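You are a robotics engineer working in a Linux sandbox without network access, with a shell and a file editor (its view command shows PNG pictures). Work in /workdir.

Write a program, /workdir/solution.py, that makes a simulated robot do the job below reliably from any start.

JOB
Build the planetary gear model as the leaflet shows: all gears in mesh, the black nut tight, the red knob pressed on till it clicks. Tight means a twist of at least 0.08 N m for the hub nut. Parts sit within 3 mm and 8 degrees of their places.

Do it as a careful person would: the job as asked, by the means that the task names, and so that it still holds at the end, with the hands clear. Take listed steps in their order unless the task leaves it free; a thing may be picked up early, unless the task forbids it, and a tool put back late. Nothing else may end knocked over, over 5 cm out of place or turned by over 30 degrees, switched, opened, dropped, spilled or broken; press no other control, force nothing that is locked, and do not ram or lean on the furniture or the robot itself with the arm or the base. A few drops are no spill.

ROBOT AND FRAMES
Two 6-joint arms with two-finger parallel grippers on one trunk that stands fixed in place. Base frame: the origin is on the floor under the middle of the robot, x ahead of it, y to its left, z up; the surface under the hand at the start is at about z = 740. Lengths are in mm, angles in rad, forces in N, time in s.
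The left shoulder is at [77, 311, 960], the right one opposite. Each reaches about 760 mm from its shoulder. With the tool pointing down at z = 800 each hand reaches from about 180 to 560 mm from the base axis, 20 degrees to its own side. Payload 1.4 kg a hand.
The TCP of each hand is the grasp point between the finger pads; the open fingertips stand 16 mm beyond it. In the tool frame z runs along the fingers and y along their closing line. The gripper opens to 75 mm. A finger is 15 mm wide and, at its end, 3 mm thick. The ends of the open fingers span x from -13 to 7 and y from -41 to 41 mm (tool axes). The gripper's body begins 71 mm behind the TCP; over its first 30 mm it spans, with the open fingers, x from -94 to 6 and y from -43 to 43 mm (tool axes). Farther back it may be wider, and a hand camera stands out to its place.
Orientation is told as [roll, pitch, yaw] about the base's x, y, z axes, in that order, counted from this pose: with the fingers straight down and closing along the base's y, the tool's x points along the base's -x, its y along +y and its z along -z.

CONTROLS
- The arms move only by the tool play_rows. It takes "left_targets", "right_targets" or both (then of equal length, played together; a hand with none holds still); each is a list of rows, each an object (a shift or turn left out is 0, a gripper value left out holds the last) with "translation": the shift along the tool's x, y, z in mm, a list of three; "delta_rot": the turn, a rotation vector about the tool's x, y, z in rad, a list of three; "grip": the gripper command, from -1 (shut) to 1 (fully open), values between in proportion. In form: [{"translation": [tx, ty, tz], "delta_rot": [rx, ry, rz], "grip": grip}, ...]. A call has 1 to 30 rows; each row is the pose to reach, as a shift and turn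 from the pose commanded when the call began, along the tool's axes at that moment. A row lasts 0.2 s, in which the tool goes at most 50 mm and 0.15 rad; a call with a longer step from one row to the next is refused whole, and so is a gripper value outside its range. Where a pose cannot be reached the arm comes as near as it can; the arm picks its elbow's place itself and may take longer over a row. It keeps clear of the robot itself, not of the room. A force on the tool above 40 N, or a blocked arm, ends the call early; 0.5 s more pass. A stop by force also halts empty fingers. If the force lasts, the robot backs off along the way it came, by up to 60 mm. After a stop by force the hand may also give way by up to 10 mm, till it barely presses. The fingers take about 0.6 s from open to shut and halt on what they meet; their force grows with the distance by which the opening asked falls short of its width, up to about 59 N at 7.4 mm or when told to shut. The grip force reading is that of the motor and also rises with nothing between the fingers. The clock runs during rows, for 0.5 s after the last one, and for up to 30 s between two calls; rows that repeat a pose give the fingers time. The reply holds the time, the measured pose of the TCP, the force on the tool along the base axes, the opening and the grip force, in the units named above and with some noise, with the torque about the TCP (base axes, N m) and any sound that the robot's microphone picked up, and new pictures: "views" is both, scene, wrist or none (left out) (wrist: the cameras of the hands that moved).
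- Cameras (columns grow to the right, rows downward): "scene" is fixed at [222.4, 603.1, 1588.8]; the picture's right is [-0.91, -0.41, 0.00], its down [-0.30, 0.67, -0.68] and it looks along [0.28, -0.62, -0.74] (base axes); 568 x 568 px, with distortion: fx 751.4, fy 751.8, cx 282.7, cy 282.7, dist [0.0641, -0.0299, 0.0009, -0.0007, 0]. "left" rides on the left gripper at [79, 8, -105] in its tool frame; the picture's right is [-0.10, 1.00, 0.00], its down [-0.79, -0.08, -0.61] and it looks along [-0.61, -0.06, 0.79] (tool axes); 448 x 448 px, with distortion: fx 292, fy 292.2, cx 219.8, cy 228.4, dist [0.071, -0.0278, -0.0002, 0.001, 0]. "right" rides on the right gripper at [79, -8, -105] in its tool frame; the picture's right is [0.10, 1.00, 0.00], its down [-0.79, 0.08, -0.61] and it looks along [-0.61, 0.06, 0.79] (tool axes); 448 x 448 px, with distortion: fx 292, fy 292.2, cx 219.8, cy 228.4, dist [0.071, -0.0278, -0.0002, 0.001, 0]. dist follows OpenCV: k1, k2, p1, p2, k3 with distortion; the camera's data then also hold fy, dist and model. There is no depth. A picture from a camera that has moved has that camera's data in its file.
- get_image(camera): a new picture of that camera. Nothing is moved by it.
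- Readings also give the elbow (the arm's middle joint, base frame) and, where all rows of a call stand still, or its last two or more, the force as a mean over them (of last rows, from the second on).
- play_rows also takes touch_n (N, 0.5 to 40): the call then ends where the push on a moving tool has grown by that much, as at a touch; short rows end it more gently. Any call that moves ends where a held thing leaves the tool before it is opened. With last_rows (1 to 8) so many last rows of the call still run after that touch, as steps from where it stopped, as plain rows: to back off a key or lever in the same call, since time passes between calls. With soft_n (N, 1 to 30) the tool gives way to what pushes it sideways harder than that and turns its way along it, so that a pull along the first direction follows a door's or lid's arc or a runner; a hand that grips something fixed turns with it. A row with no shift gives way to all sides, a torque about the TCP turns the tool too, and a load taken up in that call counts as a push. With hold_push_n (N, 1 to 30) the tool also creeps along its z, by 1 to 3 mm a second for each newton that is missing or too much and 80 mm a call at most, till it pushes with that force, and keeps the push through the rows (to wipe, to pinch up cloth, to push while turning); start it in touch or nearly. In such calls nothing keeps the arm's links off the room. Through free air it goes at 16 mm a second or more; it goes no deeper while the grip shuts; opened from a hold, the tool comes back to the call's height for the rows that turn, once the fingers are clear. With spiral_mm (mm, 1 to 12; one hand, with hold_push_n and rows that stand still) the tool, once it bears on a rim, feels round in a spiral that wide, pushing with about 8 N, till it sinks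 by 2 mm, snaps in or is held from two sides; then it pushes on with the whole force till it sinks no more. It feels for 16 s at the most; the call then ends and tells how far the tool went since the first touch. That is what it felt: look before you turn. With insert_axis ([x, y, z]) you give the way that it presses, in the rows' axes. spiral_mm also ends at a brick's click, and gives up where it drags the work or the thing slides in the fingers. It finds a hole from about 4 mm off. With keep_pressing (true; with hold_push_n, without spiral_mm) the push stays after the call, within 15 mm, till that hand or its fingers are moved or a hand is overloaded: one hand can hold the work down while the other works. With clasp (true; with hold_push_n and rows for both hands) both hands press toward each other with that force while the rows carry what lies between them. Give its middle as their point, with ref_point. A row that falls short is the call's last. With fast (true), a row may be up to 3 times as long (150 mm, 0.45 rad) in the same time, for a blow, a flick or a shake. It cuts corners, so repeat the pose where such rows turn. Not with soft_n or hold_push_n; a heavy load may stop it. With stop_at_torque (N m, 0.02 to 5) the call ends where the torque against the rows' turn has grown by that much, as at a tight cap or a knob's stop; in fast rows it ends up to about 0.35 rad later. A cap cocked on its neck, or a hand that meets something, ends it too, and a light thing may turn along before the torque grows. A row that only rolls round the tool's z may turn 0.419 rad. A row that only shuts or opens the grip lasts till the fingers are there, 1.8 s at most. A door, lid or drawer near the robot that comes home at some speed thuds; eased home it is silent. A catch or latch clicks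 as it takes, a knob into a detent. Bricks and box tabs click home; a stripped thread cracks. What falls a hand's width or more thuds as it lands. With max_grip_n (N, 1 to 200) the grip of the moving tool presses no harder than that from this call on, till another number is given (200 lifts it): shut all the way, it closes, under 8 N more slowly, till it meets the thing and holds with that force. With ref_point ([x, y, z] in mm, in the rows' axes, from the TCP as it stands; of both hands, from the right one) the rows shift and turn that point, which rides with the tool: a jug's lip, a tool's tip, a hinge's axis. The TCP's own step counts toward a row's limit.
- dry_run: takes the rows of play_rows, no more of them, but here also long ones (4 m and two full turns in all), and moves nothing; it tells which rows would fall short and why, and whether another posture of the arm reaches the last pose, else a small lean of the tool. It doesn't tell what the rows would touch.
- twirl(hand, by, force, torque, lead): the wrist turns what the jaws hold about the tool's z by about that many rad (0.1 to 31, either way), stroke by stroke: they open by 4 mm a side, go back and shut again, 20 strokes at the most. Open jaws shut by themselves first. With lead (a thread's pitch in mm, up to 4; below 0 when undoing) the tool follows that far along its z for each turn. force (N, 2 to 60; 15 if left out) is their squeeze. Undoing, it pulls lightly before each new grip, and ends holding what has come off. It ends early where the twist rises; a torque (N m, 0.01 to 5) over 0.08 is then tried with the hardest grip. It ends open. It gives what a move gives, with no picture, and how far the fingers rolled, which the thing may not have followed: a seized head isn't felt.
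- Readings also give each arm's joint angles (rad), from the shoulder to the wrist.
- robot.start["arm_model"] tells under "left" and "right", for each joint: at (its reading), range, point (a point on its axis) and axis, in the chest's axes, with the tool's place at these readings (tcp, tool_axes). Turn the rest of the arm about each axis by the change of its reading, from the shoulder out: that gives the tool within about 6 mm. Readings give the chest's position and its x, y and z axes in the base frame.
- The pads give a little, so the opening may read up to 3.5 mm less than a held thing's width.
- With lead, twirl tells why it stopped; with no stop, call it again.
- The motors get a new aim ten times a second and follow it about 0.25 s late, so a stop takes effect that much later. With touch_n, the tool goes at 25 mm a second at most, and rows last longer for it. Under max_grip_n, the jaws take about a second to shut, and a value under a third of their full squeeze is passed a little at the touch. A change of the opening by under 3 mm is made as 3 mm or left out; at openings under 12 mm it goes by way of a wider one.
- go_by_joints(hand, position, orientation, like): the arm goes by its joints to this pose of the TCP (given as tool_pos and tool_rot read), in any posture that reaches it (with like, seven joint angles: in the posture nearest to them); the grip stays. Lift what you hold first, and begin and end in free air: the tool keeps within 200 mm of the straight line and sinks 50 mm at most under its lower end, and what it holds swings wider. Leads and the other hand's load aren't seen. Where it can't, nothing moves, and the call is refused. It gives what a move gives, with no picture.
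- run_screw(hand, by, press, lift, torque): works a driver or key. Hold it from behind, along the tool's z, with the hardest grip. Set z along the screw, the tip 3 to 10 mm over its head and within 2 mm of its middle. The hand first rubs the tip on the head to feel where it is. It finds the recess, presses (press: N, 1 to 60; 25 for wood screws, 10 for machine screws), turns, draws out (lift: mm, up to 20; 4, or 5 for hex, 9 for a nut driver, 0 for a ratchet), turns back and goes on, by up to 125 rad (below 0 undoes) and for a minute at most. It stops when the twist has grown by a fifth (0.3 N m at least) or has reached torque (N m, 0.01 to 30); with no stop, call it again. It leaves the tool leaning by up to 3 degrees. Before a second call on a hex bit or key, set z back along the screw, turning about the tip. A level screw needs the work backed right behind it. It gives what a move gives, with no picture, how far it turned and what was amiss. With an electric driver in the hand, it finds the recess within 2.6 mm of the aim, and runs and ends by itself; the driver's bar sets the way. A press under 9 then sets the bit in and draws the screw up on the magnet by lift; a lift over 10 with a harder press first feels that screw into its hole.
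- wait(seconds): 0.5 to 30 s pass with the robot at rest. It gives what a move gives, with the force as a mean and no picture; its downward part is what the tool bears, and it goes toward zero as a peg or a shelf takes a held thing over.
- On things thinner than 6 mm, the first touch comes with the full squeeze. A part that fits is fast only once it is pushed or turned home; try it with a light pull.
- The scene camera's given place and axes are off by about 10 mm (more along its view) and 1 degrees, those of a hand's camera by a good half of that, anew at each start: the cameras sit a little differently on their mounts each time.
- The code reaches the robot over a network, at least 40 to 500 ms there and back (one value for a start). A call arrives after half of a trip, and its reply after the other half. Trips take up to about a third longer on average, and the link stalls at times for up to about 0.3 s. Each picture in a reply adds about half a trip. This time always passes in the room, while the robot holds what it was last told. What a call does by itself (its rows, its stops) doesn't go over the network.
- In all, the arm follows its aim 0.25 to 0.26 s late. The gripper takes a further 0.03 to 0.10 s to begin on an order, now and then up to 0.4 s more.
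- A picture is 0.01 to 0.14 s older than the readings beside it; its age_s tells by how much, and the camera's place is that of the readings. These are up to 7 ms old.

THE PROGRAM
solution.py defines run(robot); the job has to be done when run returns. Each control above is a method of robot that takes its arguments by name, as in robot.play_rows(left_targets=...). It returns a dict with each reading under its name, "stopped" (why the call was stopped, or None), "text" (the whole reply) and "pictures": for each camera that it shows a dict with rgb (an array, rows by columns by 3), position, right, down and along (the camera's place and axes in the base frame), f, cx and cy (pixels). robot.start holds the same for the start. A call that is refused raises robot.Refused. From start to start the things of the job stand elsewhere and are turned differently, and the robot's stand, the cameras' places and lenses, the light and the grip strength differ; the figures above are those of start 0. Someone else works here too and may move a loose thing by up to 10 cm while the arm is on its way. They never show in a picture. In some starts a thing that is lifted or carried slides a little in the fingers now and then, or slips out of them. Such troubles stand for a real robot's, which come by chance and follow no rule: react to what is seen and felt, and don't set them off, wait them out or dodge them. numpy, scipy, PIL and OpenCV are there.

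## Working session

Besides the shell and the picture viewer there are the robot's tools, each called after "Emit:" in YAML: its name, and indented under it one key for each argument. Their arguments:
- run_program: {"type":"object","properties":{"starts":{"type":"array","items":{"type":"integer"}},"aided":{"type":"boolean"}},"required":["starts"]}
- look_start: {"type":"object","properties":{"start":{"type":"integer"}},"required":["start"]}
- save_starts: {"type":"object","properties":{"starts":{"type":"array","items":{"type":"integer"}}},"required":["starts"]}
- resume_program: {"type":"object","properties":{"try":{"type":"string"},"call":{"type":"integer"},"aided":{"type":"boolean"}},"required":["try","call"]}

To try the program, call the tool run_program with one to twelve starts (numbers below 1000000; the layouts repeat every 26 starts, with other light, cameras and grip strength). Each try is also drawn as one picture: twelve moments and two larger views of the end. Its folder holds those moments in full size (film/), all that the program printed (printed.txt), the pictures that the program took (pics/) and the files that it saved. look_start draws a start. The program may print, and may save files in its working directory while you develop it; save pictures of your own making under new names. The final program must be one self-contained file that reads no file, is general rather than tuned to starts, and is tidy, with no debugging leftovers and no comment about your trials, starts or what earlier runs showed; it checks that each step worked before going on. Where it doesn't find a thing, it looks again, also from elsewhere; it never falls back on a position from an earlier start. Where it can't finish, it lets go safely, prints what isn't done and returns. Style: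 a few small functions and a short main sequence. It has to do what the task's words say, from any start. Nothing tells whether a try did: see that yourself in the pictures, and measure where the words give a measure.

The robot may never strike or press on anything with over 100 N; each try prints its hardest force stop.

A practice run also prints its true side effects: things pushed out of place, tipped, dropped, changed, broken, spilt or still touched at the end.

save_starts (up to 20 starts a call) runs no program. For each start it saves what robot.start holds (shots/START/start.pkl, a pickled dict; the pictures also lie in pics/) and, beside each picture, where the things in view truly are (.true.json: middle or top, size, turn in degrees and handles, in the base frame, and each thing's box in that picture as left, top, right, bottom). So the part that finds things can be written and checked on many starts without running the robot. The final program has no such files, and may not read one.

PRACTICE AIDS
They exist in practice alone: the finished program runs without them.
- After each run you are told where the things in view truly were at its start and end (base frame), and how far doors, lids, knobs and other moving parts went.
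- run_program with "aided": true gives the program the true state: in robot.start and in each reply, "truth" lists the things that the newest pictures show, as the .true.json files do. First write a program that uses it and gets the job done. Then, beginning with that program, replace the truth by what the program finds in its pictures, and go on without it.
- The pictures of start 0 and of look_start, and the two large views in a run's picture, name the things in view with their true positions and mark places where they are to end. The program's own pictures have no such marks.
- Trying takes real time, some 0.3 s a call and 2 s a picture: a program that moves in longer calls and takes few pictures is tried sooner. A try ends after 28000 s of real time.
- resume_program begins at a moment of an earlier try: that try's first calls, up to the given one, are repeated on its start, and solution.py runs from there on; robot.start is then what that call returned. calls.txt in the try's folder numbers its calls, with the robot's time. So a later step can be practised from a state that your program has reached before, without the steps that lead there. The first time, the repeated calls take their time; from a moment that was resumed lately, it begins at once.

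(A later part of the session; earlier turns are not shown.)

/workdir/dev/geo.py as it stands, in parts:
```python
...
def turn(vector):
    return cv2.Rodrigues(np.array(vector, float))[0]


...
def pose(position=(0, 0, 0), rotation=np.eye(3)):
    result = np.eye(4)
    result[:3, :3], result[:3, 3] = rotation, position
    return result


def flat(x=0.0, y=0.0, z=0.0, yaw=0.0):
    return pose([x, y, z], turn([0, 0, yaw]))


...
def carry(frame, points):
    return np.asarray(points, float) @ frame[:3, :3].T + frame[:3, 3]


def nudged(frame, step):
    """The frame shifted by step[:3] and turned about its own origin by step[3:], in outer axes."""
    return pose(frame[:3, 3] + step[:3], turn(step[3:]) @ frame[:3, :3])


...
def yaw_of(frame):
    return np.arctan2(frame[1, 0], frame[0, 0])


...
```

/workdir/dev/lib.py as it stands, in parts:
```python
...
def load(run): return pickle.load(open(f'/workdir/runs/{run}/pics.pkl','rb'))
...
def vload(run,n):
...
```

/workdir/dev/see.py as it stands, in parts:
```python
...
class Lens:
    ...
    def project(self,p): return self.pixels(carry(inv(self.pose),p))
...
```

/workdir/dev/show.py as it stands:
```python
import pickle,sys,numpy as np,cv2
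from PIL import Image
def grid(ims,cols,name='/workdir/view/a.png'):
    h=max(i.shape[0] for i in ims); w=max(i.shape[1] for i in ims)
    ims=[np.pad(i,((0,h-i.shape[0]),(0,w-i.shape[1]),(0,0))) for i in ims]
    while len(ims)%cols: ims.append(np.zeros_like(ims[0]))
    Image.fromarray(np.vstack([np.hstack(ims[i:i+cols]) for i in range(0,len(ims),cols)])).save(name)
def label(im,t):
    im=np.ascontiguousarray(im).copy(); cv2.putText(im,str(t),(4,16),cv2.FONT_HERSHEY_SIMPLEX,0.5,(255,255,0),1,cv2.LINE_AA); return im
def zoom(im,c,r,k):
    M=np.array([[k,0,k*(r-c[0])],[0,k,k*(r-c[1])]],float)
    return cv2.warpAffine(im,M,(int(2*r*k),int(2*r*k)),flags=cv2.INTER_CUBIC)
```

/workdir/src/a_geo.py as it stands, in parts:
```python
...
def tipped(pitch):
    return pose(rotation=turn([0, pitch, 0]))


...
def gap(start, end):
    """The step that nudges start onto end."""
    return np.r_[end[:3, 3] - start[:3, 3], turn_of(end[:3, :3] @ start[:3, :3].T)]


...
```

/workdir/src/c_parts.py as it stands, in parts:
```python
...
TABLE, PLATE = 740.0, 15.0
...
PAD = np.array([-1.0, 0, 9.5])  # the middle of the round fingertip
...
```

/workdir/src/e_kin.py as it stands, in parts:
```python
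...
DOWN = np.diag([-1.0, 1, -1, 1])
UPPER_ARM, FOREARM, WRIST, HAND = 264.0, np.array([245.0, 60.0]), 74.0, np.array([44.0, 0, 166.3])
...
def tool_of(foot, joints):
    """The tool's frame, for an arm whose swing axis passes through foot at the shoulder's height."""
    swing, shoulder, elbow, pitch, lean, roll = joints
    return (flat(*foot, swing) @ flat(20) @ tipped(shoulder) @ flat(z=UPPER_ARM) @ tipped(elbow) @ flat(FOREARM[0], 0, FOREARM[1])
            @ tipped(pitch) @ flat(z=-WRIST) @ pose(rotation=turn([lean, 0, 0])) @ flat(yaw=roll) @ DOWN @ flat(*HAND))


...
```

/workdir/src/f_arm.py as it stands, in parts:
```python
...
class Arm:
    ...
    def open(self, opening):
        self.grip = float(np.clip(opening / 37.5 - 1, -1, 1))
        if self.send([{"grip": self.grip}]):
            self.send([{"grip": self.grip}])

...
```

```bash
cd /workdir/dev; cat > t5.py <<'E'
from lib import *
D=pickle.load(open('cal3.pkl','rb'))
FOOT={'left':np.array([60,300,960.]),'right':np.array([60,-300,960.])}
def fk(foot,j,t):
    swing, shoulder, elbow, pitch, lean, roll = j; t=t.reshape(7,3)
    return (pose(t[0])@flat(*foot, swing) @ flat(20) @pose(t[1])@ tipped(shoulder) @ flat(z=UPPER_ARM) @pose(t[2])@ tipped(elbow) @ flat(FOREARM[0], 0, FOREARM[1])@pose(t[3])
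            @ tipped(pitch) @ flat(z=-WRIST) @pose(t[4])@ pose(rotation=turn([lean, 0, 0])) @pose(t[5])@ flat(yaw=roll) @pose(t[6])@ DOWN @ flat(*HAND))
out=[]
for name,d in D.items():
    for side in d['mounts']:
        S=[s for s in d['sights'] if s[0]==side]; O=[o for o in d['obs'] if o[0]==side]
        if len(S)<4 or len(O)<5: continue
        c=np.array(d['base']['centre'],float); M=d['mounts'][side]
        y0=yaw_of(tool_of(FOOT[side],S[0][1])@M@S[0][2])
        def res(x):
            off=x[:6]*[.02,.02,.02,.1,.1,.1]; m=nudged(M,x[6:12]*[1,1,1,.005,.005,.005]); foot=FOOT[side]; t=x[15:]*20
            pl=flat(c[0]+.4*x[12],c[1]+.4*x[13],TABLE,y0+.2*x[14])
            a=np.ravel([gap(pl,fk(foot,j+off,t)@m@s)*[1.5,1.5,1.5,300,300,300] for _,j,s in S])
            b=np.ravel([carry(fk(foot,j+off,t)@m,p)-tt for _,_,j,p,tt in O])*min(1,np.sqrt(12/len(O)))
            return np.r_[x,a,b]
        r=least_squares(res,np.zeros(36),loss='soft_l1',f_scale=2,max_nfev=15)
        x=r.x; f=res(x); J=np.array([(res(x+1e-4*e)-f)/1e-4 for e in np.eye(36)]).T
        print(name,side[0],len(S),len(O),np.round(x[:6]*[20,20,20,100,100,100]),np.round(x[15:]*20).astype(int).reshape(7,3).tolist(),'sight %.2f obs %.2f'%(np.sqrt(np.mean(f[36:36+6*len(S)]**2)),np.percentile(np.abs(f[36+6*len(S):]),80)),flush=True)
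        out.append((name,side,x,f,J))
pickle.dump(out,open('cal4.pkl','wb'))
E
time python t5.py
```

```text
022_start10 l 7 47 [ -7.  -2.  -2. -50.  46.  25.] [[-8, -4, 0], [2, 1, 0], [-2, 1, -1], [-2, 1, -2], [0, 1, -1], [0, -3, 1], [0, 1, 1]] sight 1.06 obs 0.41
022_start13 l 6 59 [  5.  -1.   1.  10. -16. -18.] [[4, 3, -2], [13, 0, -2], [-5, 0, -7], [-6, 0, -2], [1, 0, 0], [1, -2, 0], [1, 0, 0]] sight 0.75 obs 0.61
022_start17 r 7 16 [ 18.  -1.  -1. -39. -61.  42.] [[-3, 4, 0], [-5, 1, 0], [0, 1, 1], [0, 1, -1], [0, 1, -6], [0, -3, 3], [1, 0, 3]] sight 1.89 obs 0.91
022_start17 l 7 30 [-12.  -2.   0. -18.  21.  68.] [[0, 4, -1], [27, 0, -1], [-8, 0, -10], [-11, 0, -7], [0, 0, 2], [0, -1, 0], [-1, 0, 0]] sight 0.87 obs 0.70
022_start22 l 6 47 [ -3.  -1.  -1. -19.  16. -52.] [[-4, -2, -2], [2, 0, -2], [-2, 0, 2], [-1, 0, 0], [0, 0, 1], [0, 0, -1], [0, 0, -1]] sight 0.68 obs 0.54
022_start5 r 7 29 [ -1.   1.   1.  35.  -3. -24.] [[11, -2, -2], [-1, 0, -2], [1, 0, 0], [1, 0, 1], [-1, 0, 3], [-1, 0, 0], [1, 0, 0]] sight 0.49 obs 0.69
022_start5 l 6 8 [-5.  5.  3. 78. 14. 21.] [[19, -1, -2], [8, 0, -2], [6, 0, -7], [0, 0, -1], [-2, 0, 15], [-2, -1, -2], [-3, 3, -2]] sight 1.03 obs 0.92
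022_start8 l 6 17 [-12.   3.   2.  42.  26. -34.] [[16, 0, 3], [-2, 1, 3], [5, 1, -5], [2, 1, -1], [0, 1, -1], [0, -6, 2], [1, 2, 2]] sight 1.32 obs 1.36
022_start8 r 4 32 [  3.   0.   0. -39. -24.  23.] [[-1, -2, 7], [-3, 2, 7], [1, 2, 2], [0, 2, -6], [-2, 2, -8], [-2, 1, 2], [1, -1, 2]] sight 0.46 obs 0.49
024_start10 l 7 6 [ -3.  -2.  -1. -49.  47.  22.] [[-8, -2, -1], [2, 0, -1], [-2, 0, 0], [-2, 0, -2], [1, 0, 1], [1, -3, 0], [0, 1, 0]] sight 1.04 obs 1.65
024_start11 l 6 14 [-44.  -3.  -2. -43.   2. -15.] [[-9, 4, -3], [9, 5, -3], [-3, 5, -1], [-6, 5, -1], [1, 5, 4], [1, 0, -1], [0, 5, -1]] sight 0.97 obs 1.64
024_start15 l 7 5 [ -1.  -0.   1.   5.  -0. -33.] [[4, 1, -1], [5, 0, -1], [-4, 0, -1], [-1, 0, -3], [1, 0, 2], [1, -3, 0], [0, 1, 0]] sight 0.71 obs 0.65
024_start17 l 5 5 [  6.  -1.   1. -18.  29.  66.] [[0, 3, 1], [19, -1, 1], [-9, -1, -9], [-7, -1, -8], [0, -1, -4], [0, -8, 2], [0, 0, 2]] sight 1.04 obs 1.13
024_start20 l 6 5 [   9.   -3.   -2. -111.   -2.  -37.] [[-24, 11, 2], [5, -3, 2], [-2, -3, 9], [0, -3, -7], [-1, -3, -5], [-1, 1, 0], [-1, -1, 0]] sight 2.50 obs 1.04
024_start23 l 6 10 [ -3.  -1.  -1.  -9.  16. -50.] [[1, 0, -1], [-8, 0, -1], [0, 0, 0], [4, 0, 3], [2, 0, -2], [2, -1, 1], [1, 0, 1]] sight 0.47 obs 0.38
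024_start8 r 5 14 [  8.  -2.  -1. -39. -22.  28.] [[-5, -1, -1], [8, 0, -1], [-2, 0, 0], [-4, 0, -2], [-2, 0, 2], [-2, 1, 0], [0, 0, 0]] sight 1.13 obs 0.70
025_start26 r 4 9 [  4.  -1.  -1.  -3. -11.   6.] [[2, 0, -3], [-3, 0, -3], [-2, 0, 4], [0, 0, 2], [1, 0, 1], [1, 2, -1], [0, 0, -1]] sight 0.45 obs 0.53
025_start26 l 4 16 [ 16.   0.  -0.  -2. -46.   2.] [[0, 4, 1], [2, 0, 1], [2, 0, -2], [1, 0, 0], [-1, 0, 0], [-1, -1, 0], [1, 0, 0]] sight 0.57 obs 0.51
025_start27 r 5 61 [-10.  -4.  -3.  72.  14. -21.] [[22, -7, -22], [0, 2, -22], [-1, 2, 5], [-22, 2, 24], [1, 2, 4], [1, 0, 0], [0, 1, 0]] sight 1.37 obs 0.74
025_start28 l 7 12 [  4.  -2.  -1. -37.  16. -71.] [[-7, -2, -2], [21, 0, -2], [-6, 0, -4], [-11, 0, -6], [-1, 0, 2], [-1, -3, 0], [-1, 0, 0]] sight 1.01 obs 1.20
025_start28 r 7 26 [-24.  -2.  -2.  -7.   6.  55.] [[-2, 6, -6], [-3, 1, -6], [0, 1, 4], [-6, 1, 7], [1, 1, -4], [1, 3, 1], [-2, -2, 1]] sight 21.25 obs 1.71
025_start29 l 7 17 [  3.  -1.  -1. -25.  -5.  82.] [[-4, 5, 0], [1, 0, 0], [0, 0, -1], [1, 0, -1], [0, 0, 1], [0, -1, 0], [1, 0, 0]] sight 0.59 obs 0.69
025_start29 r 6 8 [  3.   1.   1.  18. -26.  92.] [[7, 4, 0], [0, 0, 0], [0, 0, 0], [1, 0, -2], [-1, 0, -1], [-1, 2, 1], [1, 0, 1]] sight 0.57 obs 0.64
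025_start30 l 5 22 [  7.  -1.  -1. -18. -31.  40.] [[0, 6, -1], [-2, 0, -1], [0, 0, 0], [0, 0, 1], [0, 0, -1], [0, -2, 0], [1, 1, 0]] sight 0.29 obs 0.67
025_start30 r 4 7 [ -6.  -2.  -0. -22.  18.  48.] [[0, -4, 1], [7, 1, 1], [-6, 1, -5], [-3, 1, -2], [0, 1, -5], [0, 3, -1], [0, 2, -1]] sight 0.49 obs 0.46
025_start31 r 7 22 [ -3.   1.   1.  34.  -2. -20.] [[11, -2, -2], [-1, 0, -2], [1, 0, 0], [1, 0, 2], [-1, 0, 2], [-1, 1, 0], [1, -1, 0]] sight 0.65 obs 1.04
025_start31 l 5 7 [12.  3.  2. 81. 16. 24.] [[8, -8, -12], [16, 2, -12], [2, 2, -10], [-8, 2, 0], [1, 2, 19], [1, -4, 3], [3, 3, 3]] sight 1.15 obs 0.99
025_start34 l 5 22 [ -7.   2.   2.  47.  25. -33.] [[15, -2, -1], [-3, 1, -1], [1, 1, -1], [2, 1, 1], [0, 1, -2], [0, -6, 2], [1, 1, 2]] sight 1.20 obs 0.78
025_start34 r 6 11 [ -0.  -1.  -2. -40. -24.  12.] [[-5, 2, 0], [-13, 0, 0], [3, 0, 4], [4, 0, 3], [0, 0, -1], [0, 2, 0], [0, 1, 0]] sight 0.92 obs 0.86
025_start35 l 5 20 [-2.  2.  2. 39.  7. 13.] [[18, 3, -1], [-5, 0, -1], [0, 0, -1], [2, 0, -2], [0, 0, 0], [0, -6, 2], [2, 1, 2]] sight 0.68 obs 0.91
025_start35 r 6 7 [  7.   2.   2.  25. -11. -10.] [[11, -4, 2], [-1, -1, 2], [2, -1, -2], [2, -1, -3], [0, -1, 3], [0, 4, 0], [0, 0, 0]] sight 0.81 obs 0.50
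025_start36 l 5 50 [ -7.  -2.  -2. -51.  46.  18.] [[-9, -5, -1], [6, 1, -1], [-2, 1, -2], [-5, 1, -2], [-1, 1, -3], [-1, -2, 1], [1, 0, 1]] sight 0.94 obs 0.49
025_start37 l 4 25 [ -4.  -1.  -1. -47.  -4. -22.] [[-7, 4, 2], [3, -1, 2], [-1, -1, -2], [-1, -1, -3], [1, -1, -4], [1, 2, 2], [1, 0, 2]] sight 1.01 obs 0.80
real	1m34.007s
user	1m33.930s
sys	0m0.048s
```

```bash
cd /workdir/runs; grep -v -E "  hold |land |  base [0-9]" 025_start28/log.txt | head -135 | cut -c1-210
```

```text
   0 c0    checkpoint the parts found
   0 c3       resync left False [0. 0. 0. 0. 0. 0.]
   5 c6       resync right False [0. 0. 0. 0. 0. 0.]
  38 c32   spot base [('0.85', array([ 346., -196.])), ('0.85', array([ 347., -198.])), ('0.84', array([ 346., -197.])), ('0.71', array([ 361., -207.])), ('0.70', array([ 361., -206.])), ('0.70', array([ 361., 
  50 c36   sight 12 [ 367.2 -212.9  729. ] [ -0.1  -0.7 113.1] 0.56
  54 c38   sight 13 [ 355.6 -199.8  720.5] [  2.    1.8 112.8] 0.63
  58 c40   sight 14 [ 352.9 -197.1  721.2] [  0.6   2.2 112.9] 0.65
  63 c42   sight 15 [ 366.4 -190.9  725.8] [  1.3   0.2 112.6] 0.58
  66 c44   sight 16 [ 356.8 -195.1  721.1] [  0.2   1.4 112.6] 0.53
  71 c46   sight 17 [ 348.5 -189.1  722.5] [  0.6   1.4 112.5] 0.55
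  74 c48   sight 18 [343.2 -95.8 726.6] [  2.1   2.  110. ] 0.50
  88 c52   sight 19 [ 337.  -104.5  739.7] [  5.9   0.4 114.3] 0.49
  91 c54   sight 20 [ 337.1 -109.9  735.4] [  5.4   2.1 114.2] 0.52
  95 c56   sight 21 [342.1 -99.  737.5] [  2.9  -0.6 115.1] 0.61
 100 c58   sight 22 [ 343.8 -104.9  735.2] [  3.6   1.2 115. ] 0.62
 104 c60   sight 23 [ 345.1 -108.6  730.7] [  4.    2.9 114.3] 0.54
 107 c62   sight 24 [ 348.1 -105.7  734.3] [  2.8   2.1 114.5] 0.58
 112 c64   sight 25 [ 351.9 -100.6  738. ] [  1.2   1.  114.7] 0.60
 112 c64   fingers [ 0.2 -6.2  8. ] 0.24224224382886367
 112 c64   fingers [-2.2  0.8  1.2] 0.5891460471409555
 112 c64   calibrated 2.61 [(array([187. ,  -3.2,  -1.1, -30. ,  21.9, -55.3]), array([  8.8,  -2.5, -18.7,  14.9,   5.3,   5.9])), (array([-63.4,   2.7,  -1.4, -58.1,   9.1, 108.4]), array([  -0.9,  -20.5,   -
 132 c68   sight 26 [318.6 -47.9 743.4] [  1.   -4.4 116.8] 0.61
 136 c70   sight 27 [316.3 -49.  745.9] [  2.4  -3.5 117.1] 0.59
 140 c72   sight 28 [315.8 -53.5 738.3] [ -0.9   1.9 117.1] 0.61
 143 c74   sight 29 [316.8 -52.8 739.8] [ -0.4  -0.5 116.7] 0.53
 147 c76   sight 30 [315.8 -53.6 744.9] [  3.4  -1.4 117.7] 0.53
 150 c78   sight 31 [317.7 -55.4 741. ] [  0.2  -1.1 116.6] 0.55
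 154 c80   sight 32 [317.4 -61.8 738.2] [  1.4   2.2 117.3] 0.55
 169 c84   sight 33 [ 340.  -131.7  736.7] [  0.4   0.5 119.6] 0.46
 172 c86   sight 34 [ 343.4 -135.5  737.7] [  0.2   1.  119.7] 0.50
 176 c88   sight 35 [ 347.6 -134.4  741.6] [ -0.8   1.7 120. ] 0.50
 180 c90   sight 36 [ 348.4 -136.4  739.8] [ -4.8  -2.7 118.8] 0.55
 183 c92   sight 37 [ 348.7 -133.   732.3] [ -3.4  -7.5 117.4] 0.56
 188 c94   sight 38 [ 348.  -127.2  725.6] [  6.3  -3.6 117.4] 0.61
 191 c96   sight 39 [ 354.4 -131.5  738.5] [ -0.3  -0.3 119.9] 0.59
 191 c96   fingers [-1.8 -0.2 -1.3] 0.577881143937198
 191 c96   fingers [-1.5  0.8 -2.6] 0.60176599107249
 191 c96   calibrated 0.98 [(array([-13.8,   1.7,  -0.6, -13.3,   8.6,  44.5]), array([ 10.6,  -3.9, -17.8,  -0.4, -10.8,   2.5])), (array([-15.3,  -3.3,   7.1, -48. ,  10.3, -58.9]), array([ 1.9, -0. , -5.1, -
 191 c96   spot rack [('0.86', array([466., 110.])), ('0.86', array([466., 111.])), ('0.86', array([466., 114.])), ('0.77', array([469., 105.])), ('0.76', array([469., 104.])), ('0.76', array([469., 105.]))]
 191 c96   spot planet [('0.85', array([676., -55.])), ('0.83', array([678., -59.])), ('0.83', array([676., -60.])), ('0.82', array([385.,  20.])), ('0.81', array([539.,  57.])), ('0.81', array([537.,  61.]))]
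 191 c96   spot sun [('0.83', array([461., -31.])), ('0.80', array([459., -29.])), ('0.79', array([460., -33.])), ('0.48', array([460., -29.])), ('0.34', array([457., -23.])), ('0.33', array([462., -29.]))]
 191 c96   spot ring [('0.77', array([ 623., -192.])), ('0.73', array([ 625., -194.])), ('0.39', array([ 624., -192.]))]
 191 c96   spot keeper [('0.70', array([655., 125.])), ('0.67', array([660., 124.])), ('0.64', array([662., 128.])), ('0.49', array([643., 130.]))]
 191 c96   spot crank [('0.79', array([ 493., -119.])), ('0.79', array([ 493., -118.])), ('0.79', array([ 492., -118.])), ('0.78', array([ 493., -117.])), ('0.78', array([ 493., -117.])), ('0.78', array([ 493.,
 191 c96   spot nut [('0.80', array([ 631., -392.])), ('0.78', array([ 631., -391.])), ('0.67', array([ 632., -394.])), ('0.55', array([574., 541.])), ('0.55', array([576., 542.])), ('0.51', array([846., 536.])
 191 c96   spot knob [('0.72', array([ 503., -283.])), ('0.67', array([ 499., -279.])), ('0.65', array([ 500., -279.])), ('0.65', array([ 501., -281.])), ('0.64', array([ 503., -282.])), ('0.58', array([ 500., 
 214 c101  rack [465.8 106.9 736.8] [ 0.7 -0.3 89.5] 0.51
 214 c101    bearing [466.6 157.4 748.7] 1.0 0.56 TRUE-me [-6.7  4.7  2.8] foot [752.0, 759.0] tilt 0 yaw -90.0
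 214 c101    bearing [472.4  76.3 741.7] 1.0 0.51 TRUE-me [-5.4  2.8  2.8] foot [745.0, 752.0] tilt 0 yaw -84.0
 214 c101    bearing [466.  119.5 746. ] 23.0 0.50 TRUE-me [-6.2  5.1  2.8] foot [745.0, 759.0] tilt 21 yaw -92.0
 214 c101  checkpoint the bearing put on
 214 c101  plan bearing left final cost 1.52 tilt 0.02 rolls [-1.0, 1.3]
 221 c104    notice planet ['0.57', '0.57']
 221 c104    noticed 42 planet [538.5  55.  747.7] [-0.8 -2.1 -0.3] TRUE-me [-5.5  4.   0.3] foot [740.0, 755.0] tilt 0 yaw 7.0
 221 c104  rack [466.3 106.4 738.5] [ 0.1 -0.1 89.4] 0.66
 221 c104    bearing [467.1 120.8 746.4] 19.0 0.67 TRUE-me [-7.   4.1  2.3] foot [745.0, 759.0] tilt 21 yaw -92.0
 221 c104    bearing [472.6  75.3 743.2] 1.0 0.59 TRUE-me [-5.6  3.8  1.3] foot [745.0, 752.0] tilt 0 yaw -84.0
 221 c104    noticed 42 bearing [472.6  75.2 746.7] [ 0.2 -1.   1.6] TRUE-me [-5.6  3.8  1.3] foot [745.0, 752.0] tilt 0 yaw -84.0
 221 c104  plan bearing left final cost 1.27 tilt 0.01 rolls [-1.0, 1.3]
 224 c107    notice planet ['0.57', '0.56']
 224 c107    noticed 43 planet [537.7  53.  748. ] [-0.8 -2.   0.3] TRUE-me [-4.7  6.  -0. ] foot [740.0, 755.0] tilt 0 yaw 7.0
 224 c107  rack [465.5 104.7 738.8] [ 0.  -0.  89.2] 0.60
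 224 c107    bearing [466.3 118.7 746.8] 22.0 0.65 TRUE-me [-6.2  6.   1.9] foot [745.0, 759.0] tilt 21 yaw -92.0
 224 c107    bearing [471.6  73.5 743.6] 1.0 0.44 TRUE-me [-4.6  5.5  0.9] foot [745.0, 752.0] tilt 0 yaw -84.0
 224 c107    noticed 43 bearing [471.6  73.5 747.1] [-1.  -1.8  0.4] TRUE-me [-4.6  5.5  0.9] foot [745.0, 752.0] tilt 0 yaw -84.0
 232 c109     sink [ 1.4 -0.3  0.7] [-0.1 -0.1 -0. ]
 233 c110     shut 20.4 21
 251 c119     press 0.1 [-0.7 -0.  25.  -0.3 -0.3  0.2] TRUE-me [-2.2  3.1 -1.5] foot [779.0, 787.0] tilt 3 yaw 23.0
 258 c121     press 0.25 [-0.2 -0.1 21.6 -1.4  0.3 -0.2] TRUE-me [-2.2  4.4 -2.6] foot [775.0, 783.0] tilt 2 yaw 23.0
 265 c123     press 0.45 [-0.1 -0.2 13.8 -1.   0.3 -0.4] TRUE-me [-3.2  3.8 -2.2] foot [768.0, 776.0] tilt 2 yaw 23.0
 271 c125     press 0.7 [-0.1 -0.2  0.5 -0.7  0.9 -0.3] TRUE-me [-2.5  3.6 -1.2] foot [755.0, 762.0] tilt 1 yaw 23.0
 278 c127     press 1 [ 0.2 -0.1  0.3 -1.   1.   0.1] TRUE-me [-3.1  3.1 -1.2] foot [755.0, 762.0] tilt 0 yaw 23.0
 283 c131    settle 51 bearing [-0.1 -0.1  0.9 -0.4 -0.   0.6] 0.51 TRUE-me [-2.2  2.6 -1.8] foot [755.0, 762.0] tilt 0 yaw 23.0
 283 c131  checkpoint the bearing put on
 283 c131  plan bearing left final cost 3.80 tilt 0.15 rolls [1.7, 0.0]
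 289 c135    notice planet ['0.56', '0.57']
 289 c135    noticed 52 planet [536.4  54.5 745. ] [-1.2  1.6 -3. ] TRUE-me [-3.4  4.5  3. ] foot [740.0, 755.0] tilt 0 yaw 7.0
 289 c135  rack [464.5 106.5 734.8] [ 0.5  0.2 89.3] 0.64
 289 c135    bearing [465.2 121.5 743.7] 22.0 0.64 TRUE-me [-5.2  3.2  5. ] foot [745.0, 759.0] tilt 21 yaw -92.0
 289 c135    bearing [465.2 159.4 747. ] 0.0 0.60 TRUE-me [-5.2  2.6  4.5] foot [752.0, 759.0] tilt 0 yaw -90.0
 289 c135    noticed 52 bearing [465.2 122.8 747. ] [-1.   1.9 -2.2] TRUE-me [-5.2  3.2  5. ] foot [745.0, 759.0] tilt 21 yaw -92.0
 289 c135  plan bearing left final cost 3.25 tilt 0.14 rolls [1.7, 0.0]
 293 c138    notice planet ['0.58', '0.58']
 293 c138    noticed 53 planet [536.8  54.8 746. ] [0.4 0.3 1. ] TRUE-me [-3.8  4.2  2. ] foot [740.0, 755.0] tilt 0 yaw 7.0
 293 c138  rack [465.1 106.9 735.1] [ 0.7 -0.5 89.6] 0.60
 293 c138    bearing [465.8 121.9 744.2] 22.0 0.64 TRUE-me [-5.8  2.8  4.5] foot [745.0, 759.0] tilt 21 yaw -92.0
 293 c138    bearing [465.8 159.8 747.7] 0.0 0.59 TRUE-me [-5.8  2.2  3.8] foot [752.0, 759.0] tilt 0 yaw -90.0
 293 c138    noticed 53 bearing [465.8 123.2 747.5] [0.6 0.5 0.5] TRUE-me [-5.8  2.8  4.5] foot [745.0, 759.0] tilt 21 yaw -92.0
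 300 c140     sink [ 1.8 -0.8  1.2] [ 0.1 -0.3  0. ]
 301 c141     shut 20.4 21
 324 c151     press 0.1 [ 3.5 -6.5 27.2 -5.  -3.6 -0.4] TRUE-me [-2.6  5.2 -1.1] foot [781.0, 791.0] tilt 8 yaw 129.0
 331 c153     press 0.25 [ 1.7 -3.6 26.7 -5.1 -3.3  0. ] TRUE-me [-2.7  5.6 -2. ] foot [780.0, 790.0] tilt 8 yaw 129.0
 337 c155     press 0.45 [ 1.6 -3.5 26.6 -4.8 -3.3 -0.1] TRUE-me [-3.   5.4 -2. ] foot [780.0, 790.0] tilt 7 yaw 129.0
 344 c157     press 0.7 [ 2.4 -4.7 24.8 -1.1 -0.5 -0.5] TRUE-me [-3.8  6.9 -0.1] foot [781.0, 788.0] tilt 0 yaw 129.0
 351 c159     press 1 [ 4.9 -5.5 16.7 -1.4 -0.7  0.1] TRUE-me [-5.2  7.5  3.2] foot [769.0, 791.0] tilt 54 yaw 128.0
 357 c161     press 1 [ 3.8 -3.8 13.6 14.1 11.2  0.7] TRUE-me [-3.5  5.7  5.7] foot [768.0, 790.0] tilt 60 yaw 128.0
 367 c164     press None [ 6.  -7.4 16.7  0.6  0.2 -0.1] TRUE-me [-5.5  9.4  3.3] foot [770.0, 790.0] tilt 47 yaw 127.0
 385 c176     press 0.1 [-0.7  0.1 25.9  1.1  0.7 -0.2] TRUE-me [-9.  11.4  2.5] foot [778.0, 798.0] tilt 40 yaw 128.0
 392 c178     press 0.25 [-3.8 -0.5  5.9  3.3  4.3 -0.2] TRUE-me [-10.1  12.5   2.4] foot [758.0, 777.0] tilt 40 yaw 127.0
 398 c180     press 0.45 [-3.1 -1.7  6.4  1.4  1.7 -1.1] TRUE-me [-10.4  12.1   0.6] foot [758.0, 777.0] tilt 35 yaw 127.0
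 405 c182     press 0.7 [-2.6 -1.4  7.5 -1.1  2.8  1.7] TRUE-me [-11.7  12.6  -0.1] foot [758.0, 776.0] tilt 32 yaw 127.0
 414 c185     press 1 [-4.9  1.3  8.5 -0.2  1.  -0.7] TRUE-me [-11.2  12.    0.1] foot [758.0, 777.0] tilt 32 yaw 127.0
 417 c186     robot: ['stopped in row 12 (left hand): the force on the tool passed its limit at 40 N (the readings are from after the stop); the commanded pose is now the measured one']
 417 c187     press 1 [-5.3  2.9  8.3 -1.   4.8  5.1] TRUE-me [-11.3  12.    0.6] foot [758.0, 776.0] tilt 32 yaw 130.0
 417 c189     resync left False [ 0.4 -0.2  0.5 -0.  -0.   0. ]
 423 c190     robot: ['stopped in row 12 (left hand): the force on the tool passed its limit at 40 N (the readings are from after the stop); the commanded pose is now the measured one']
 423 c191     press None [-6.2  5.3  8.8 -1.5  3.2  3.8] TRUE-me [-11.1  11.    1.2] foot [758.0, 777.0] tilt 31 yaw 129.0
 423 c193     resync left False [ 0.7  0.3  0.8 -0.   0.   0. ]
 430 c197    settle 73 bearing [ 0.   0.  -2.2  0.3  0.4 -0.3] 0.29 TRUE-me [-16.5  15.9  -0.2] foot [754.0, 761.0] tilt 0 yaw 129.0
 430 c197  checkpoint the bearing put on
 430 c197  plan bearing left final cost 1.61 tilt 0.02 rolls [-0.2, 0.7]
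 439 c202  rack [466.  106.8 736.5] [ 0.7 -0.1 89.2] 0.59
 439 c202    bearing [467.1 158.7 748.8] 1.0 0.54 TRUE-me [-7.2  3.4  2.7] foot [752.0, 759.0] tilt 0 yaw -90.0
 439 c202    noticed 74 bearing [467.2 158.6 752.3] [0.5 1.3 0.1] TRUE-me [-7.2  3.4  2.7] foot [752.0, 759.0] tilt 0 yaw -90.0
 439 c202  plan bearing left final cost 1.55 tilt 0.02 rolls [-0.2, 0.7]
 442 c205  rack [465.9 106.5 736.5] [ 0.8 -0.5 89.5] 0.58
 442 c205    bearing [466.9 158.7 749.1] 1.0 0.47 TRUE-me [-6.9  3.4  2.4] foot [752.0, 759.0] tilt 0 yaw -90.0
 442 c205    noticed 75 bearing [466.9 158.6 752.6] [-0.2 -0.   0.3] TRUE-me [-6.9  3.4  2.4] foot [752.0, 759.0] tilt 0 yaw -90.0
 449 c207     sink [ 0.8 -0.3 -0.4] [ 0.2 -0.3 -0.2]
 450 c208     shut 20.1 21
 464 c216     press 0.1 [ 0.6  0.3 24.5 -0.3  0.1  0.1] TRUE-me [-3.1  4.2  0.1] foot [779.0, 787.0] tilt 2 yaw -67.0
 471 c218     press 0.25 [ 0.2  0.  20.8 -0.6  0.2 -0.5] TRUE-me [-3.   3.4 -0.3] foot [775.0, 783.0] tilt 2 yaw -68.0
 478 c220     press 0.45 [ 0.3  0.1 10.7 -0.3  0.1 -0.6] TRUE-me [-3.   3.5 -0.7] foot [765.0, 773.0] tilt 2 yaw -68.0
 484 c222     press 0.7 [-0.  -0.1  0.3  0.   0.7 -0.6] TRUE-me [-3.3  3.4  0.6] foot [755.0, 762.0] tilt 1 yaw -67.0
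 491 c224     press 1 [ 0.4 -0.3 -0.3 -0.2  0.6 -0.6] TRUE-me [-3.9  3.1  0.6] foot [755.0, 762.0] tilt 0 yaw -67.0
 496 c228    settle 83 bearing [ 0.2  0.   0.2 -0.   0.6  1.9] 0.51 TRUE-me [-4.1  2.   0.2] foot [755.0, 762.0] tilt 0 yaw -67.0
 496 c228  checkpoint the planet put on
 496 c228  plan planet right final cost 0.64 tilt 0.00 rolls [0.0, -0.2]
 504 c233     resync right False [0. 0. 0. 0. 0. 0.]
 511 c236    notice sun ['0.57', '0.57']
 511 c236    noticed 84 sun [457.  -31.1 759.8] [-4.1  0.   1.3] TRUE-me [-2.   4.1 -1.8] foot [740.0, 777.0] tilt 0 yaw 113.0
 511 c236    notice planet ['0.53', '0.53']
 511 c236    noticed 84 planet [385.3  17.  749.5] [ 0.1 -2.6  1.5] TRUE-me [-3.3  3.  -1.5] foot [740.0, 755.0] tilt 0 yaw 52.0
 511 c236  plan planet right final cost 0.34 tilt 0.00 rolls [0.1, -0.2]
 515 c239    notice sun ['0.58', '0.58']
```

```bash
cd /workdir/runs; awk '$1>=293 && $1<=392' 025_start28/log.txt | cut -c1-170; cd ../dev; cat > t1.py <<'E'
from lib import *
ims=[]
run='025_start28'
for n in (53,54,55,56,59,60,64,66,73):
    v=vload(run,n); w=vload(run,n+1)
    at=v.project(carry(v.tool,PAD))
    ims.append(label(zoom(v.rgb,at+[0,-15],75,2.4),n))
grid(ims,3)
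E
python t1.py
```

```text
 293 c138    notice planet ['0.58', '0.58']
 293 c138    noticed 53 planet [536.8  54.8 746. ] [0.4 0.3 1. ] TRUE-me [-3.8  4.2  2. ] foot [740.0, 755.0] tilt 0 yaw 7.0
 293 c138  rack [465.1 106.9 735.1] [ 0.7 -0.5 89.6] 0.60
 293 c138    bearing [465.8 121.9 744.2] 22.0 0.64 TRUE-me [-5.8  2.8  4.5] foot [745.0, 759.0] tilt 21 yaw -92.0
 293 c138    bearing [465.8 159.8 747.7] 0.0 0.59 TRUE-me [-5.8  2.2  3.8] foot [752.0, 759.0] tilt 0 yaw -90.0
 293 c138    noticed 53 bearing [465.8 123.2 747.5] [0.6 0.5 0.5] TRUE-me [-5.8  2.8  4.5] foot [745.0, 759.0] tilt 21 yaw -92.0
 297 c139     land [0.7 0.6 1.4] [-0.2 -0.   0. ] [-3.   2.   1.6 -2.3  3.4  2.1] [ 2.9  2.3 -6.4  4.3 -0.8 -0.6]
 300 c140     sink [ 1.8 -0.8  1.2] [ 0.1 -0.3  0. ]
 301 c141     shut 20.4 21
 310 c145    hold 54 [-0.3  0.  -0.4 -0.  -1.4  0.3] 0.63
 310 c145    base 54 [ 0.8 -2.   0.5 -0.   0.   0.1] 0.60
 314 c146     land [-1.9  5.5 -4. ] [3.1 1.8 0.2] [ -1.1   4.1 -22.2  -3.6  -6.9  -0.9] [0. 0. 0. 0. 0. 0.]
 317 c147     land [-1.4  5.5 -7.6] [2.9 1.8 0.2] [ -2.6   8.3 -45.   17.1  -3.6   0.6] [0. 0. 0. 0. 0. 0.]
 320 c148     land [-0.5  3.5 -2.3] [2.4 1.4 0.1] [ -1.5  17.  -42.3  17.8  -4.2   1.7] [ 0.6 -6.8 16.9 -7.1  1.7 -0.7]
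 320 c149    hold 55 [ 0.3 -0.  -0.4 -0.  -1.7  0.1] 0.61
 320 c149    base 55 [-0.3 -0.1 -0.9 -0.   0.  -0.1] 0.60
 324 c151    hold 56 [ 0.2  0.  -0.4 -0.  -1.3  0.3] 0.61
 324 c151    base 56 [-0.2  0.1  0.4  0.   0.   0. ] 0.59
 324 c151     press 0.1 [ 3.5 -6.5 27.2 -5.  -3.6 -0.4] TRUE-me [-2.6  5.2 -1.1] foot [781.0, 791.0] tilt 8 yaw 129.0
 331 c153    hold 57 [-0.   0.  -0.  -0.  -0.2 -0. ] 0.58
 331 c153    base 57 [-0.1 -0.2  0.4 -0.  -0.   0. ] 0.59
 331 c153     press 0.25 [ 1.7 -3.6 26.7 -5.1 -3.3  0. ] TRUE-me [-2.7  5.6 -2. ] foot [780.0, 790.0] tilt 8 yaw 129.0
 337 c155    hold 58 [-0. -0.  0. -0. -0. -0.] 0.59
 337 c155    base 58 [0.3 0.1 0.  0.  0.  0. ] 0.60
 337 c155     press 0.45 [ 1.6 -3.5 26.6 -4.8 -3.3 -0.1] TRUE-me [-3.   5.4 -2. ] foot [780.0, 790.0] tilt 7 yaw 129.0
 344 c157    hold 59 [-1.3 -0.1  1.1 -0.1  4.7  0.4] 0.62
 344 c157    base 59 [-0.1 -0.2 -0.   0.  -0.  -0. ] 0.60
 344 c157     press 0.7 [ 2.4 -4.7 24.8 -1.1 -0.5 -0.5] TRUE-me [-3.8  6.9 -0.1] foot [781.0, 788.0] tilt 0 yaw 129.0
 351 c159    hold 60 [-0.5  0.7 -0.2  0.1  0.3 -0.2] 0.31
 351 c159    hold 60 [-1.4  0.5 -1.1  0.2  9.4 -1.1] 0.33
 351 c159    base 60 [-0.1  0.3 -0.2  0.   0.1 -0.1] 0.60
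 351 c159     press 1 [ 4.9 -5.5 16.7 -1.4 -0.7  0.1] TRUE-me [-5.2  7.5  3.2] foot [769.0, 791.0] tilt 54 yaw 128.0
 357 c161    hold 61 [-1.4 -0.3 -0.8  0.  -0.1  0. ] 0.25
 357 c161    hold 61 [ 1.5  0.1  1.1  0.  20.  -0.8] 0.36
 357 c161    base 61 [-0.4  0.1 -0.3  0.  -0.  -0. ] 0.58
 357 c161     press 1 [ 3.8 -3.8 13.6 14.1 11.2  0.7] TRUE-me [-3.5  5.7  5.7] foot [768.0, 790.0] tilt 60 yaw 128.0
 367 c164    hold 62 [-3.4 -0.6 -1.   0.   1.7  0. ] 0.39
 367 c164    base 62 [-0.5  0.1  0.1 -0.1  0.1  0. ] 0.59
 367 c164     press None [ 6.  -7.4 16.7  0.6  0.2 -0.1] TRUE-me [-5.5  9.4  3.3] foot [770.0, 790.0] tilt 47 yaw 127.0
 374 c169    hold 63 [-1.2  0.1  0.1  0.   3.4 -0.4] 0.43
 374 c169    base 63 [-7.2 10.2  1.   0.  -0.   1.6] 0.60
 377 c172    hold 64 [-0.8  0.3  0.7  0.1  2.7 -1.7] 0.49
 377 c172    base 64 [-0.1  0.5 -1.2 -0.   0.  -0. ] 0.61
 381 c173     land [ 1.2 -0.8  2.3] [-0.4 -0.3 -0.1] [-1.6  4.4 -2.4  7.1  2.3  1.5] [ 3.5  0.6 -5.5  1.5 -1.7 -1.2]
 381 c174    hold 65 [-0.1  0.6  0.5  0.   1.2 -1.1] 0.49
 381 c174    base 65 [ 0.  -0.7  0.6 -0.   0.  -0. ] 0.59
 385 c176    hold 66 [-0.2  0.1  0.2 -0.   1.1  0.3] 0.50
 385 c176    base 66 [-0.1 -0.3 -0.8  0.   0.  -0.1] 0.60
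 385 c176     press 0.1 [-0.7  0.1 25.9  1.1  0.7 -0.2] TRUE-me [-9.  11.4  2.5] foot [778.0, 798.0] tilt 40 yaw 128.0
 392 c178    hold 67 [-1.6  0.8  0.2 -0.   4.2 -0.8] 0.52
 392 c178    base 67 [-0.3  0.3  0.2 -0.   0.   0.5] 0.59
 392 c178     press 0.25 [-3.8 -0.5  5.9  3.3  4.3 -0.2] TRUE-me [-10.1  12.5   2.4] foot [758.0, 777.0] tilt 40 yaw 127.0
```

View /workdir/view/a.png

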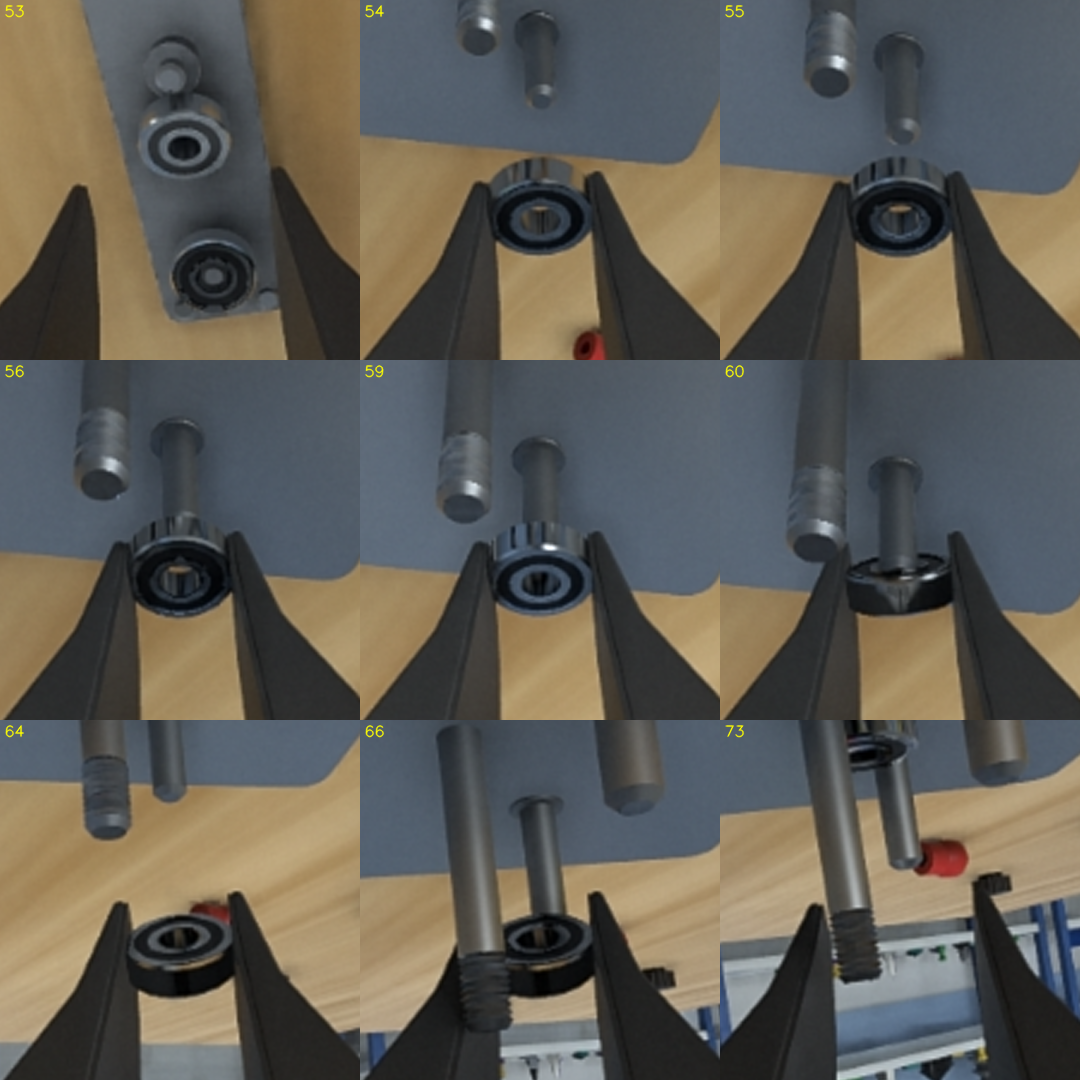

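```bash
cd /workdir/runs; grep -v -E "  hold |land |  base [0-9]|sight " 025_start32/log.txt | cut -c1-200 | awk 'NR>=6 && NR<=95' | grep -v "spot \(planet\|sun\|ring\|keeper\|crank\|nut\|knob\)"
```

```text
  91 c56   fingers [ 2.3 -1.3  3.6] 0.20405618632819514
  91 c56   calibrated 0.97 [(array([ 40.3, -13.4,  -4.3,  48.1, -34.4, -44.1]), array([  8. , -12.2,  -8.6,  -3.2, -14.3,   5.5])), (array([ -1.1,  -0.3,  -0.4,  41.2,  -4.1, -11.5]), array([ 3.4,  3.
  91 c56   spot rack [('0.82', array([ 156., -189.])), ('0.82', array([ 156., -153.])), ('0.82', array([ 156., -182.])), ('0.81', array([502., 207.])), ('0.81', array([502., 207.])), ('0.80', array([5
 119 c62   rack [ 171.4 -193.2  738.3] [ 0.   0.1 90.2] 0.13
 119 c62   checkpoint the bearing put on
 119 c62   plan base left [410. 380. 740.] cost 5.83 tilt 0.72 rolls [0.2, 0.6]
 130 c66   plan base left [390. 420. 740.] cost 5.42 tilt 0.60 rolls [-0.1, 0.2]
 134 c69   plan base left [390. 420. 740.] cost 5.51 tilt 0.72 rolls [-0.1, 0.7]
 137 c72   plan base left [390. 420. 740.] cost 5.51 tilt 0.72 rolls [-0.1, 0.7]
 156 c81      sink [-1.9  0.3 -6. ] [0.2 0.5 0. ]
 160 c82      sink [-1.8  0.5 -5.5] [ 0.3  0.4 -0.1]
 163 c83      sink [-0.8  0.7 -4.6] [0.1 0.3 0.1]
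 164 c84      shut 7.0 7.6
 180 c90      put [ 3.   0.4 -1.   0.  -0.   0. ]
 230 c113  fingers [-1.1 -0.4 -1.9] 0.5773436251578387
 230 c113  fingers [ 1.7 -2.1  5.3] 0.1788351941400622
 230 c113  calibrated 0.80 [(array([ 26.6,  -8.7,  -1.6,  48.4, -18.6, -35.3]), array([  6.3,  -9.8, -11.1,   3.2, -10.7,   5.5])), (array([-7.1, -4.4, 13.5, 31.5, -5. , -7.2]), array([ 3.3,  3.8, -1.
 230 c113  checkpoint the bearing put on
 245 c117    notice bearing []
 251 c122  spot bearing [('0.68', array([466.,  -2.])), ('0.67', array([459.,  -7.])), ('0.59', array([502., 140.])), ('0.56', array([775., 233.])), ('0.50', array([503., 142.])), ('0.47', array([503.
 256 c126    notice bearing ['0.28']
 262 c131    notice bearing ['0.31', '0.35']
 274 c137  rack [ 171.6 -192.7  759.8] [-0.2 -0.3 90.2] 0.14
 311 c164  spot bearing [('0.67', array([461.,  -5.])), ('0.64', array([464.,  -3.])), ('0.56', array([414., -83.])), ('0.56', array([455.,  -2.])), ('0.56', array([412., -84.])), ('0.55', array([506.
 320 c169    notice bearing []
 332 c175    notice bearing ['0.24', '0.60']
 332 c175    noticed 56 bearing [501.9 153.8 751.4] [  -4.1 -116.4    7.9] TRUE-me [8.1 4.2 3.6] foot [752.0, 759.0] tilt 0 yaw -90.0
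 332 c175  plan bearing left final cost 0.78 tilt 0.01 rolls [0.0, -0.4]
 337 c179    notice bearing ['0.46', '0.24', '0.44']
 337 c179    noticed 57 bearing [504.6 151.4 743. ] [ 2.7 -2.5 -8.4] TRUE-me [ 5.4  6.6 12. ] foot [752.0, 759.0] tilt 0 yaw -90.0
 337 c179  plan bearing left final cost 0.77 tilt 0.00 rolls [0.0, -0.4]
 340 c182    notice bearing ['0.25', '0.24', '0.48']
 340 c182    noticed 58 bearing [499.8 153.3 752.1] [-4.8  2.   9.1] TRUE-me [10.2  4.7  2.9] foot [752.0, 759.0] tilt 0 yaw -90.0
 346 c184     sink [-1.3  1.1 -3.3] [0.3 0.5 0.1]
 350 c185     sink [-0.5  0.6 -2.4] [0.3 0.1 0.1]
 351 c186     shut 20.9 21
 367 c195     press 0.1 [ 0.1 -0.2 23.7  0.1  0.  -0.2] TRUE-me [11.7  2.5  1.4] foot [779.0, 786.0] tilt 1 yaw -76.0
 373 c197     press 0.25 [ 0.8  0.2 16.2 -0.   0.2 -0.5] TRUE-me [11.5  2.1  1.5] foot [771.0, 779.0] tilt 1 yaw -76.0
 380 c199     press 0.45 [ 0.3  0.2  4.8 -0.1  1.2 -0.6] TRUE-me [13.   2.2  1. ] foot [760.0, 767.0] tilt 1 yaw -76.0
 387 c201     press 0.7 [ 0.2 -0.3  0.  -0.2  0.1 -0.5] TRUE-me [13.1  2.   0.1] foot [755.0, 763.0] tilt 2 yaw -76.0
 393 c203     press 1 [ 0.2 -0.5 -0.1  0.1  0.6 -0.4] TRUE-me [12.9  2.5  0.1] foot [755.0, 762.0] tilt 0 yaw -76.0
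 398 c207    settle 66 bearing [ 0.1 -0.3 -0.   0.2  0.7 -0.2] 0.52 TRUE-me [13.   2.9 -0. ] foot [755.0, 762.0] tilt 0 yaw -76.0
 398 c207  checkpoint the bearing put on
 407 c212    notice bearing []
 413 c217  spot bearing [('0.66', array([465.,  -1.])), ('0.65', array([460.,  -3.])), ('0.61', array([503., 144.])), ('0.54', array([773., 232.])), ('0.49', array([503., 143.])), ('0.38', array([ 767
 418 c221    notice bearing ['0.24', '0.22']
 424 c226    notice bearing ['0.32', '0.37']
 424 c226    noticed 71 bearing [881.2 152.6 742.8] [108.  -79.2  -0.7] TRUE-me [-371.2   57.4   12.2] foot [752.0, 759.0] tilt 0 yaw -90.0
 424 c226  drag bearing right cost inf tilt 0.60
 424 c226  MISHAP Mishap('the bearing is out of reach') 
 429 c229  checkpoint the bearing put on
 429 c229  drag bearing right cost inf tilt 0.60
 429 c229  MISHAP Mishap('the bearing is out of reach') 
 434 c232  checkpoint the bearing put on
 434 c232  drag bearing right cost inf tilt 0.60
 434 c232  MISHAP Mishap('the bearing is out of reach') 
 434 c232  checkpoint the bearing put on
 434 c232  drag bearing right cost inf tilt 0.60
 434 c232  MISHAP Mishap('the bearing is out of reach') 
 434 c232  checkpoint the bearing put on
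 434 c232  drag bearing right cost inf tilt 0.60
 434 c232  MISHAP Mishap('the bearing is out of reach') 
 434 c232  checkpoint the bearing put on
 434 c232  drag bearing right cost inf tilt 0.60
 434 c232  MISHAP Mishap('the bearing is out of reach') 
 434 c232  checkpoint the bearing put on
 434 c232  drag bearing right cost inf tilt 0.60
 434 c232  MISHAP Mishap('the bearing is out of reach') 
 434 c232  checkpoint the bearing put on
 434 c232  drag bearing right cost inf tilt 0.60
 434 c232  MISHAP Mishap('the bearing is out of reach') 
 434 c232  checkpoint the bearing put on
 434 c232  drag bearing right cost inf tilt 0.60
 434 c232  MISHAP Mishap('the bearing is out of reach') 
 434 c232  checkpoint the bearing put on
 434 c232  drag bearing right cost inf tilt 0.60
 434 c232  MISHAP Mishap('the bearing is out of reach') 
 434 c232  checkpoint the bearing put on
 434 c232  drag bearing right cost inf tilt 0.60
 434 c232  MISHAP Mishap('the bearing is out of reach') 
 434 c232  checkpoint the bearing put on
 434 c232  drag bearing right cost inf tilt 0.60
 434 c232  MISHAP Mishap('the bearing is out of reach') 
```

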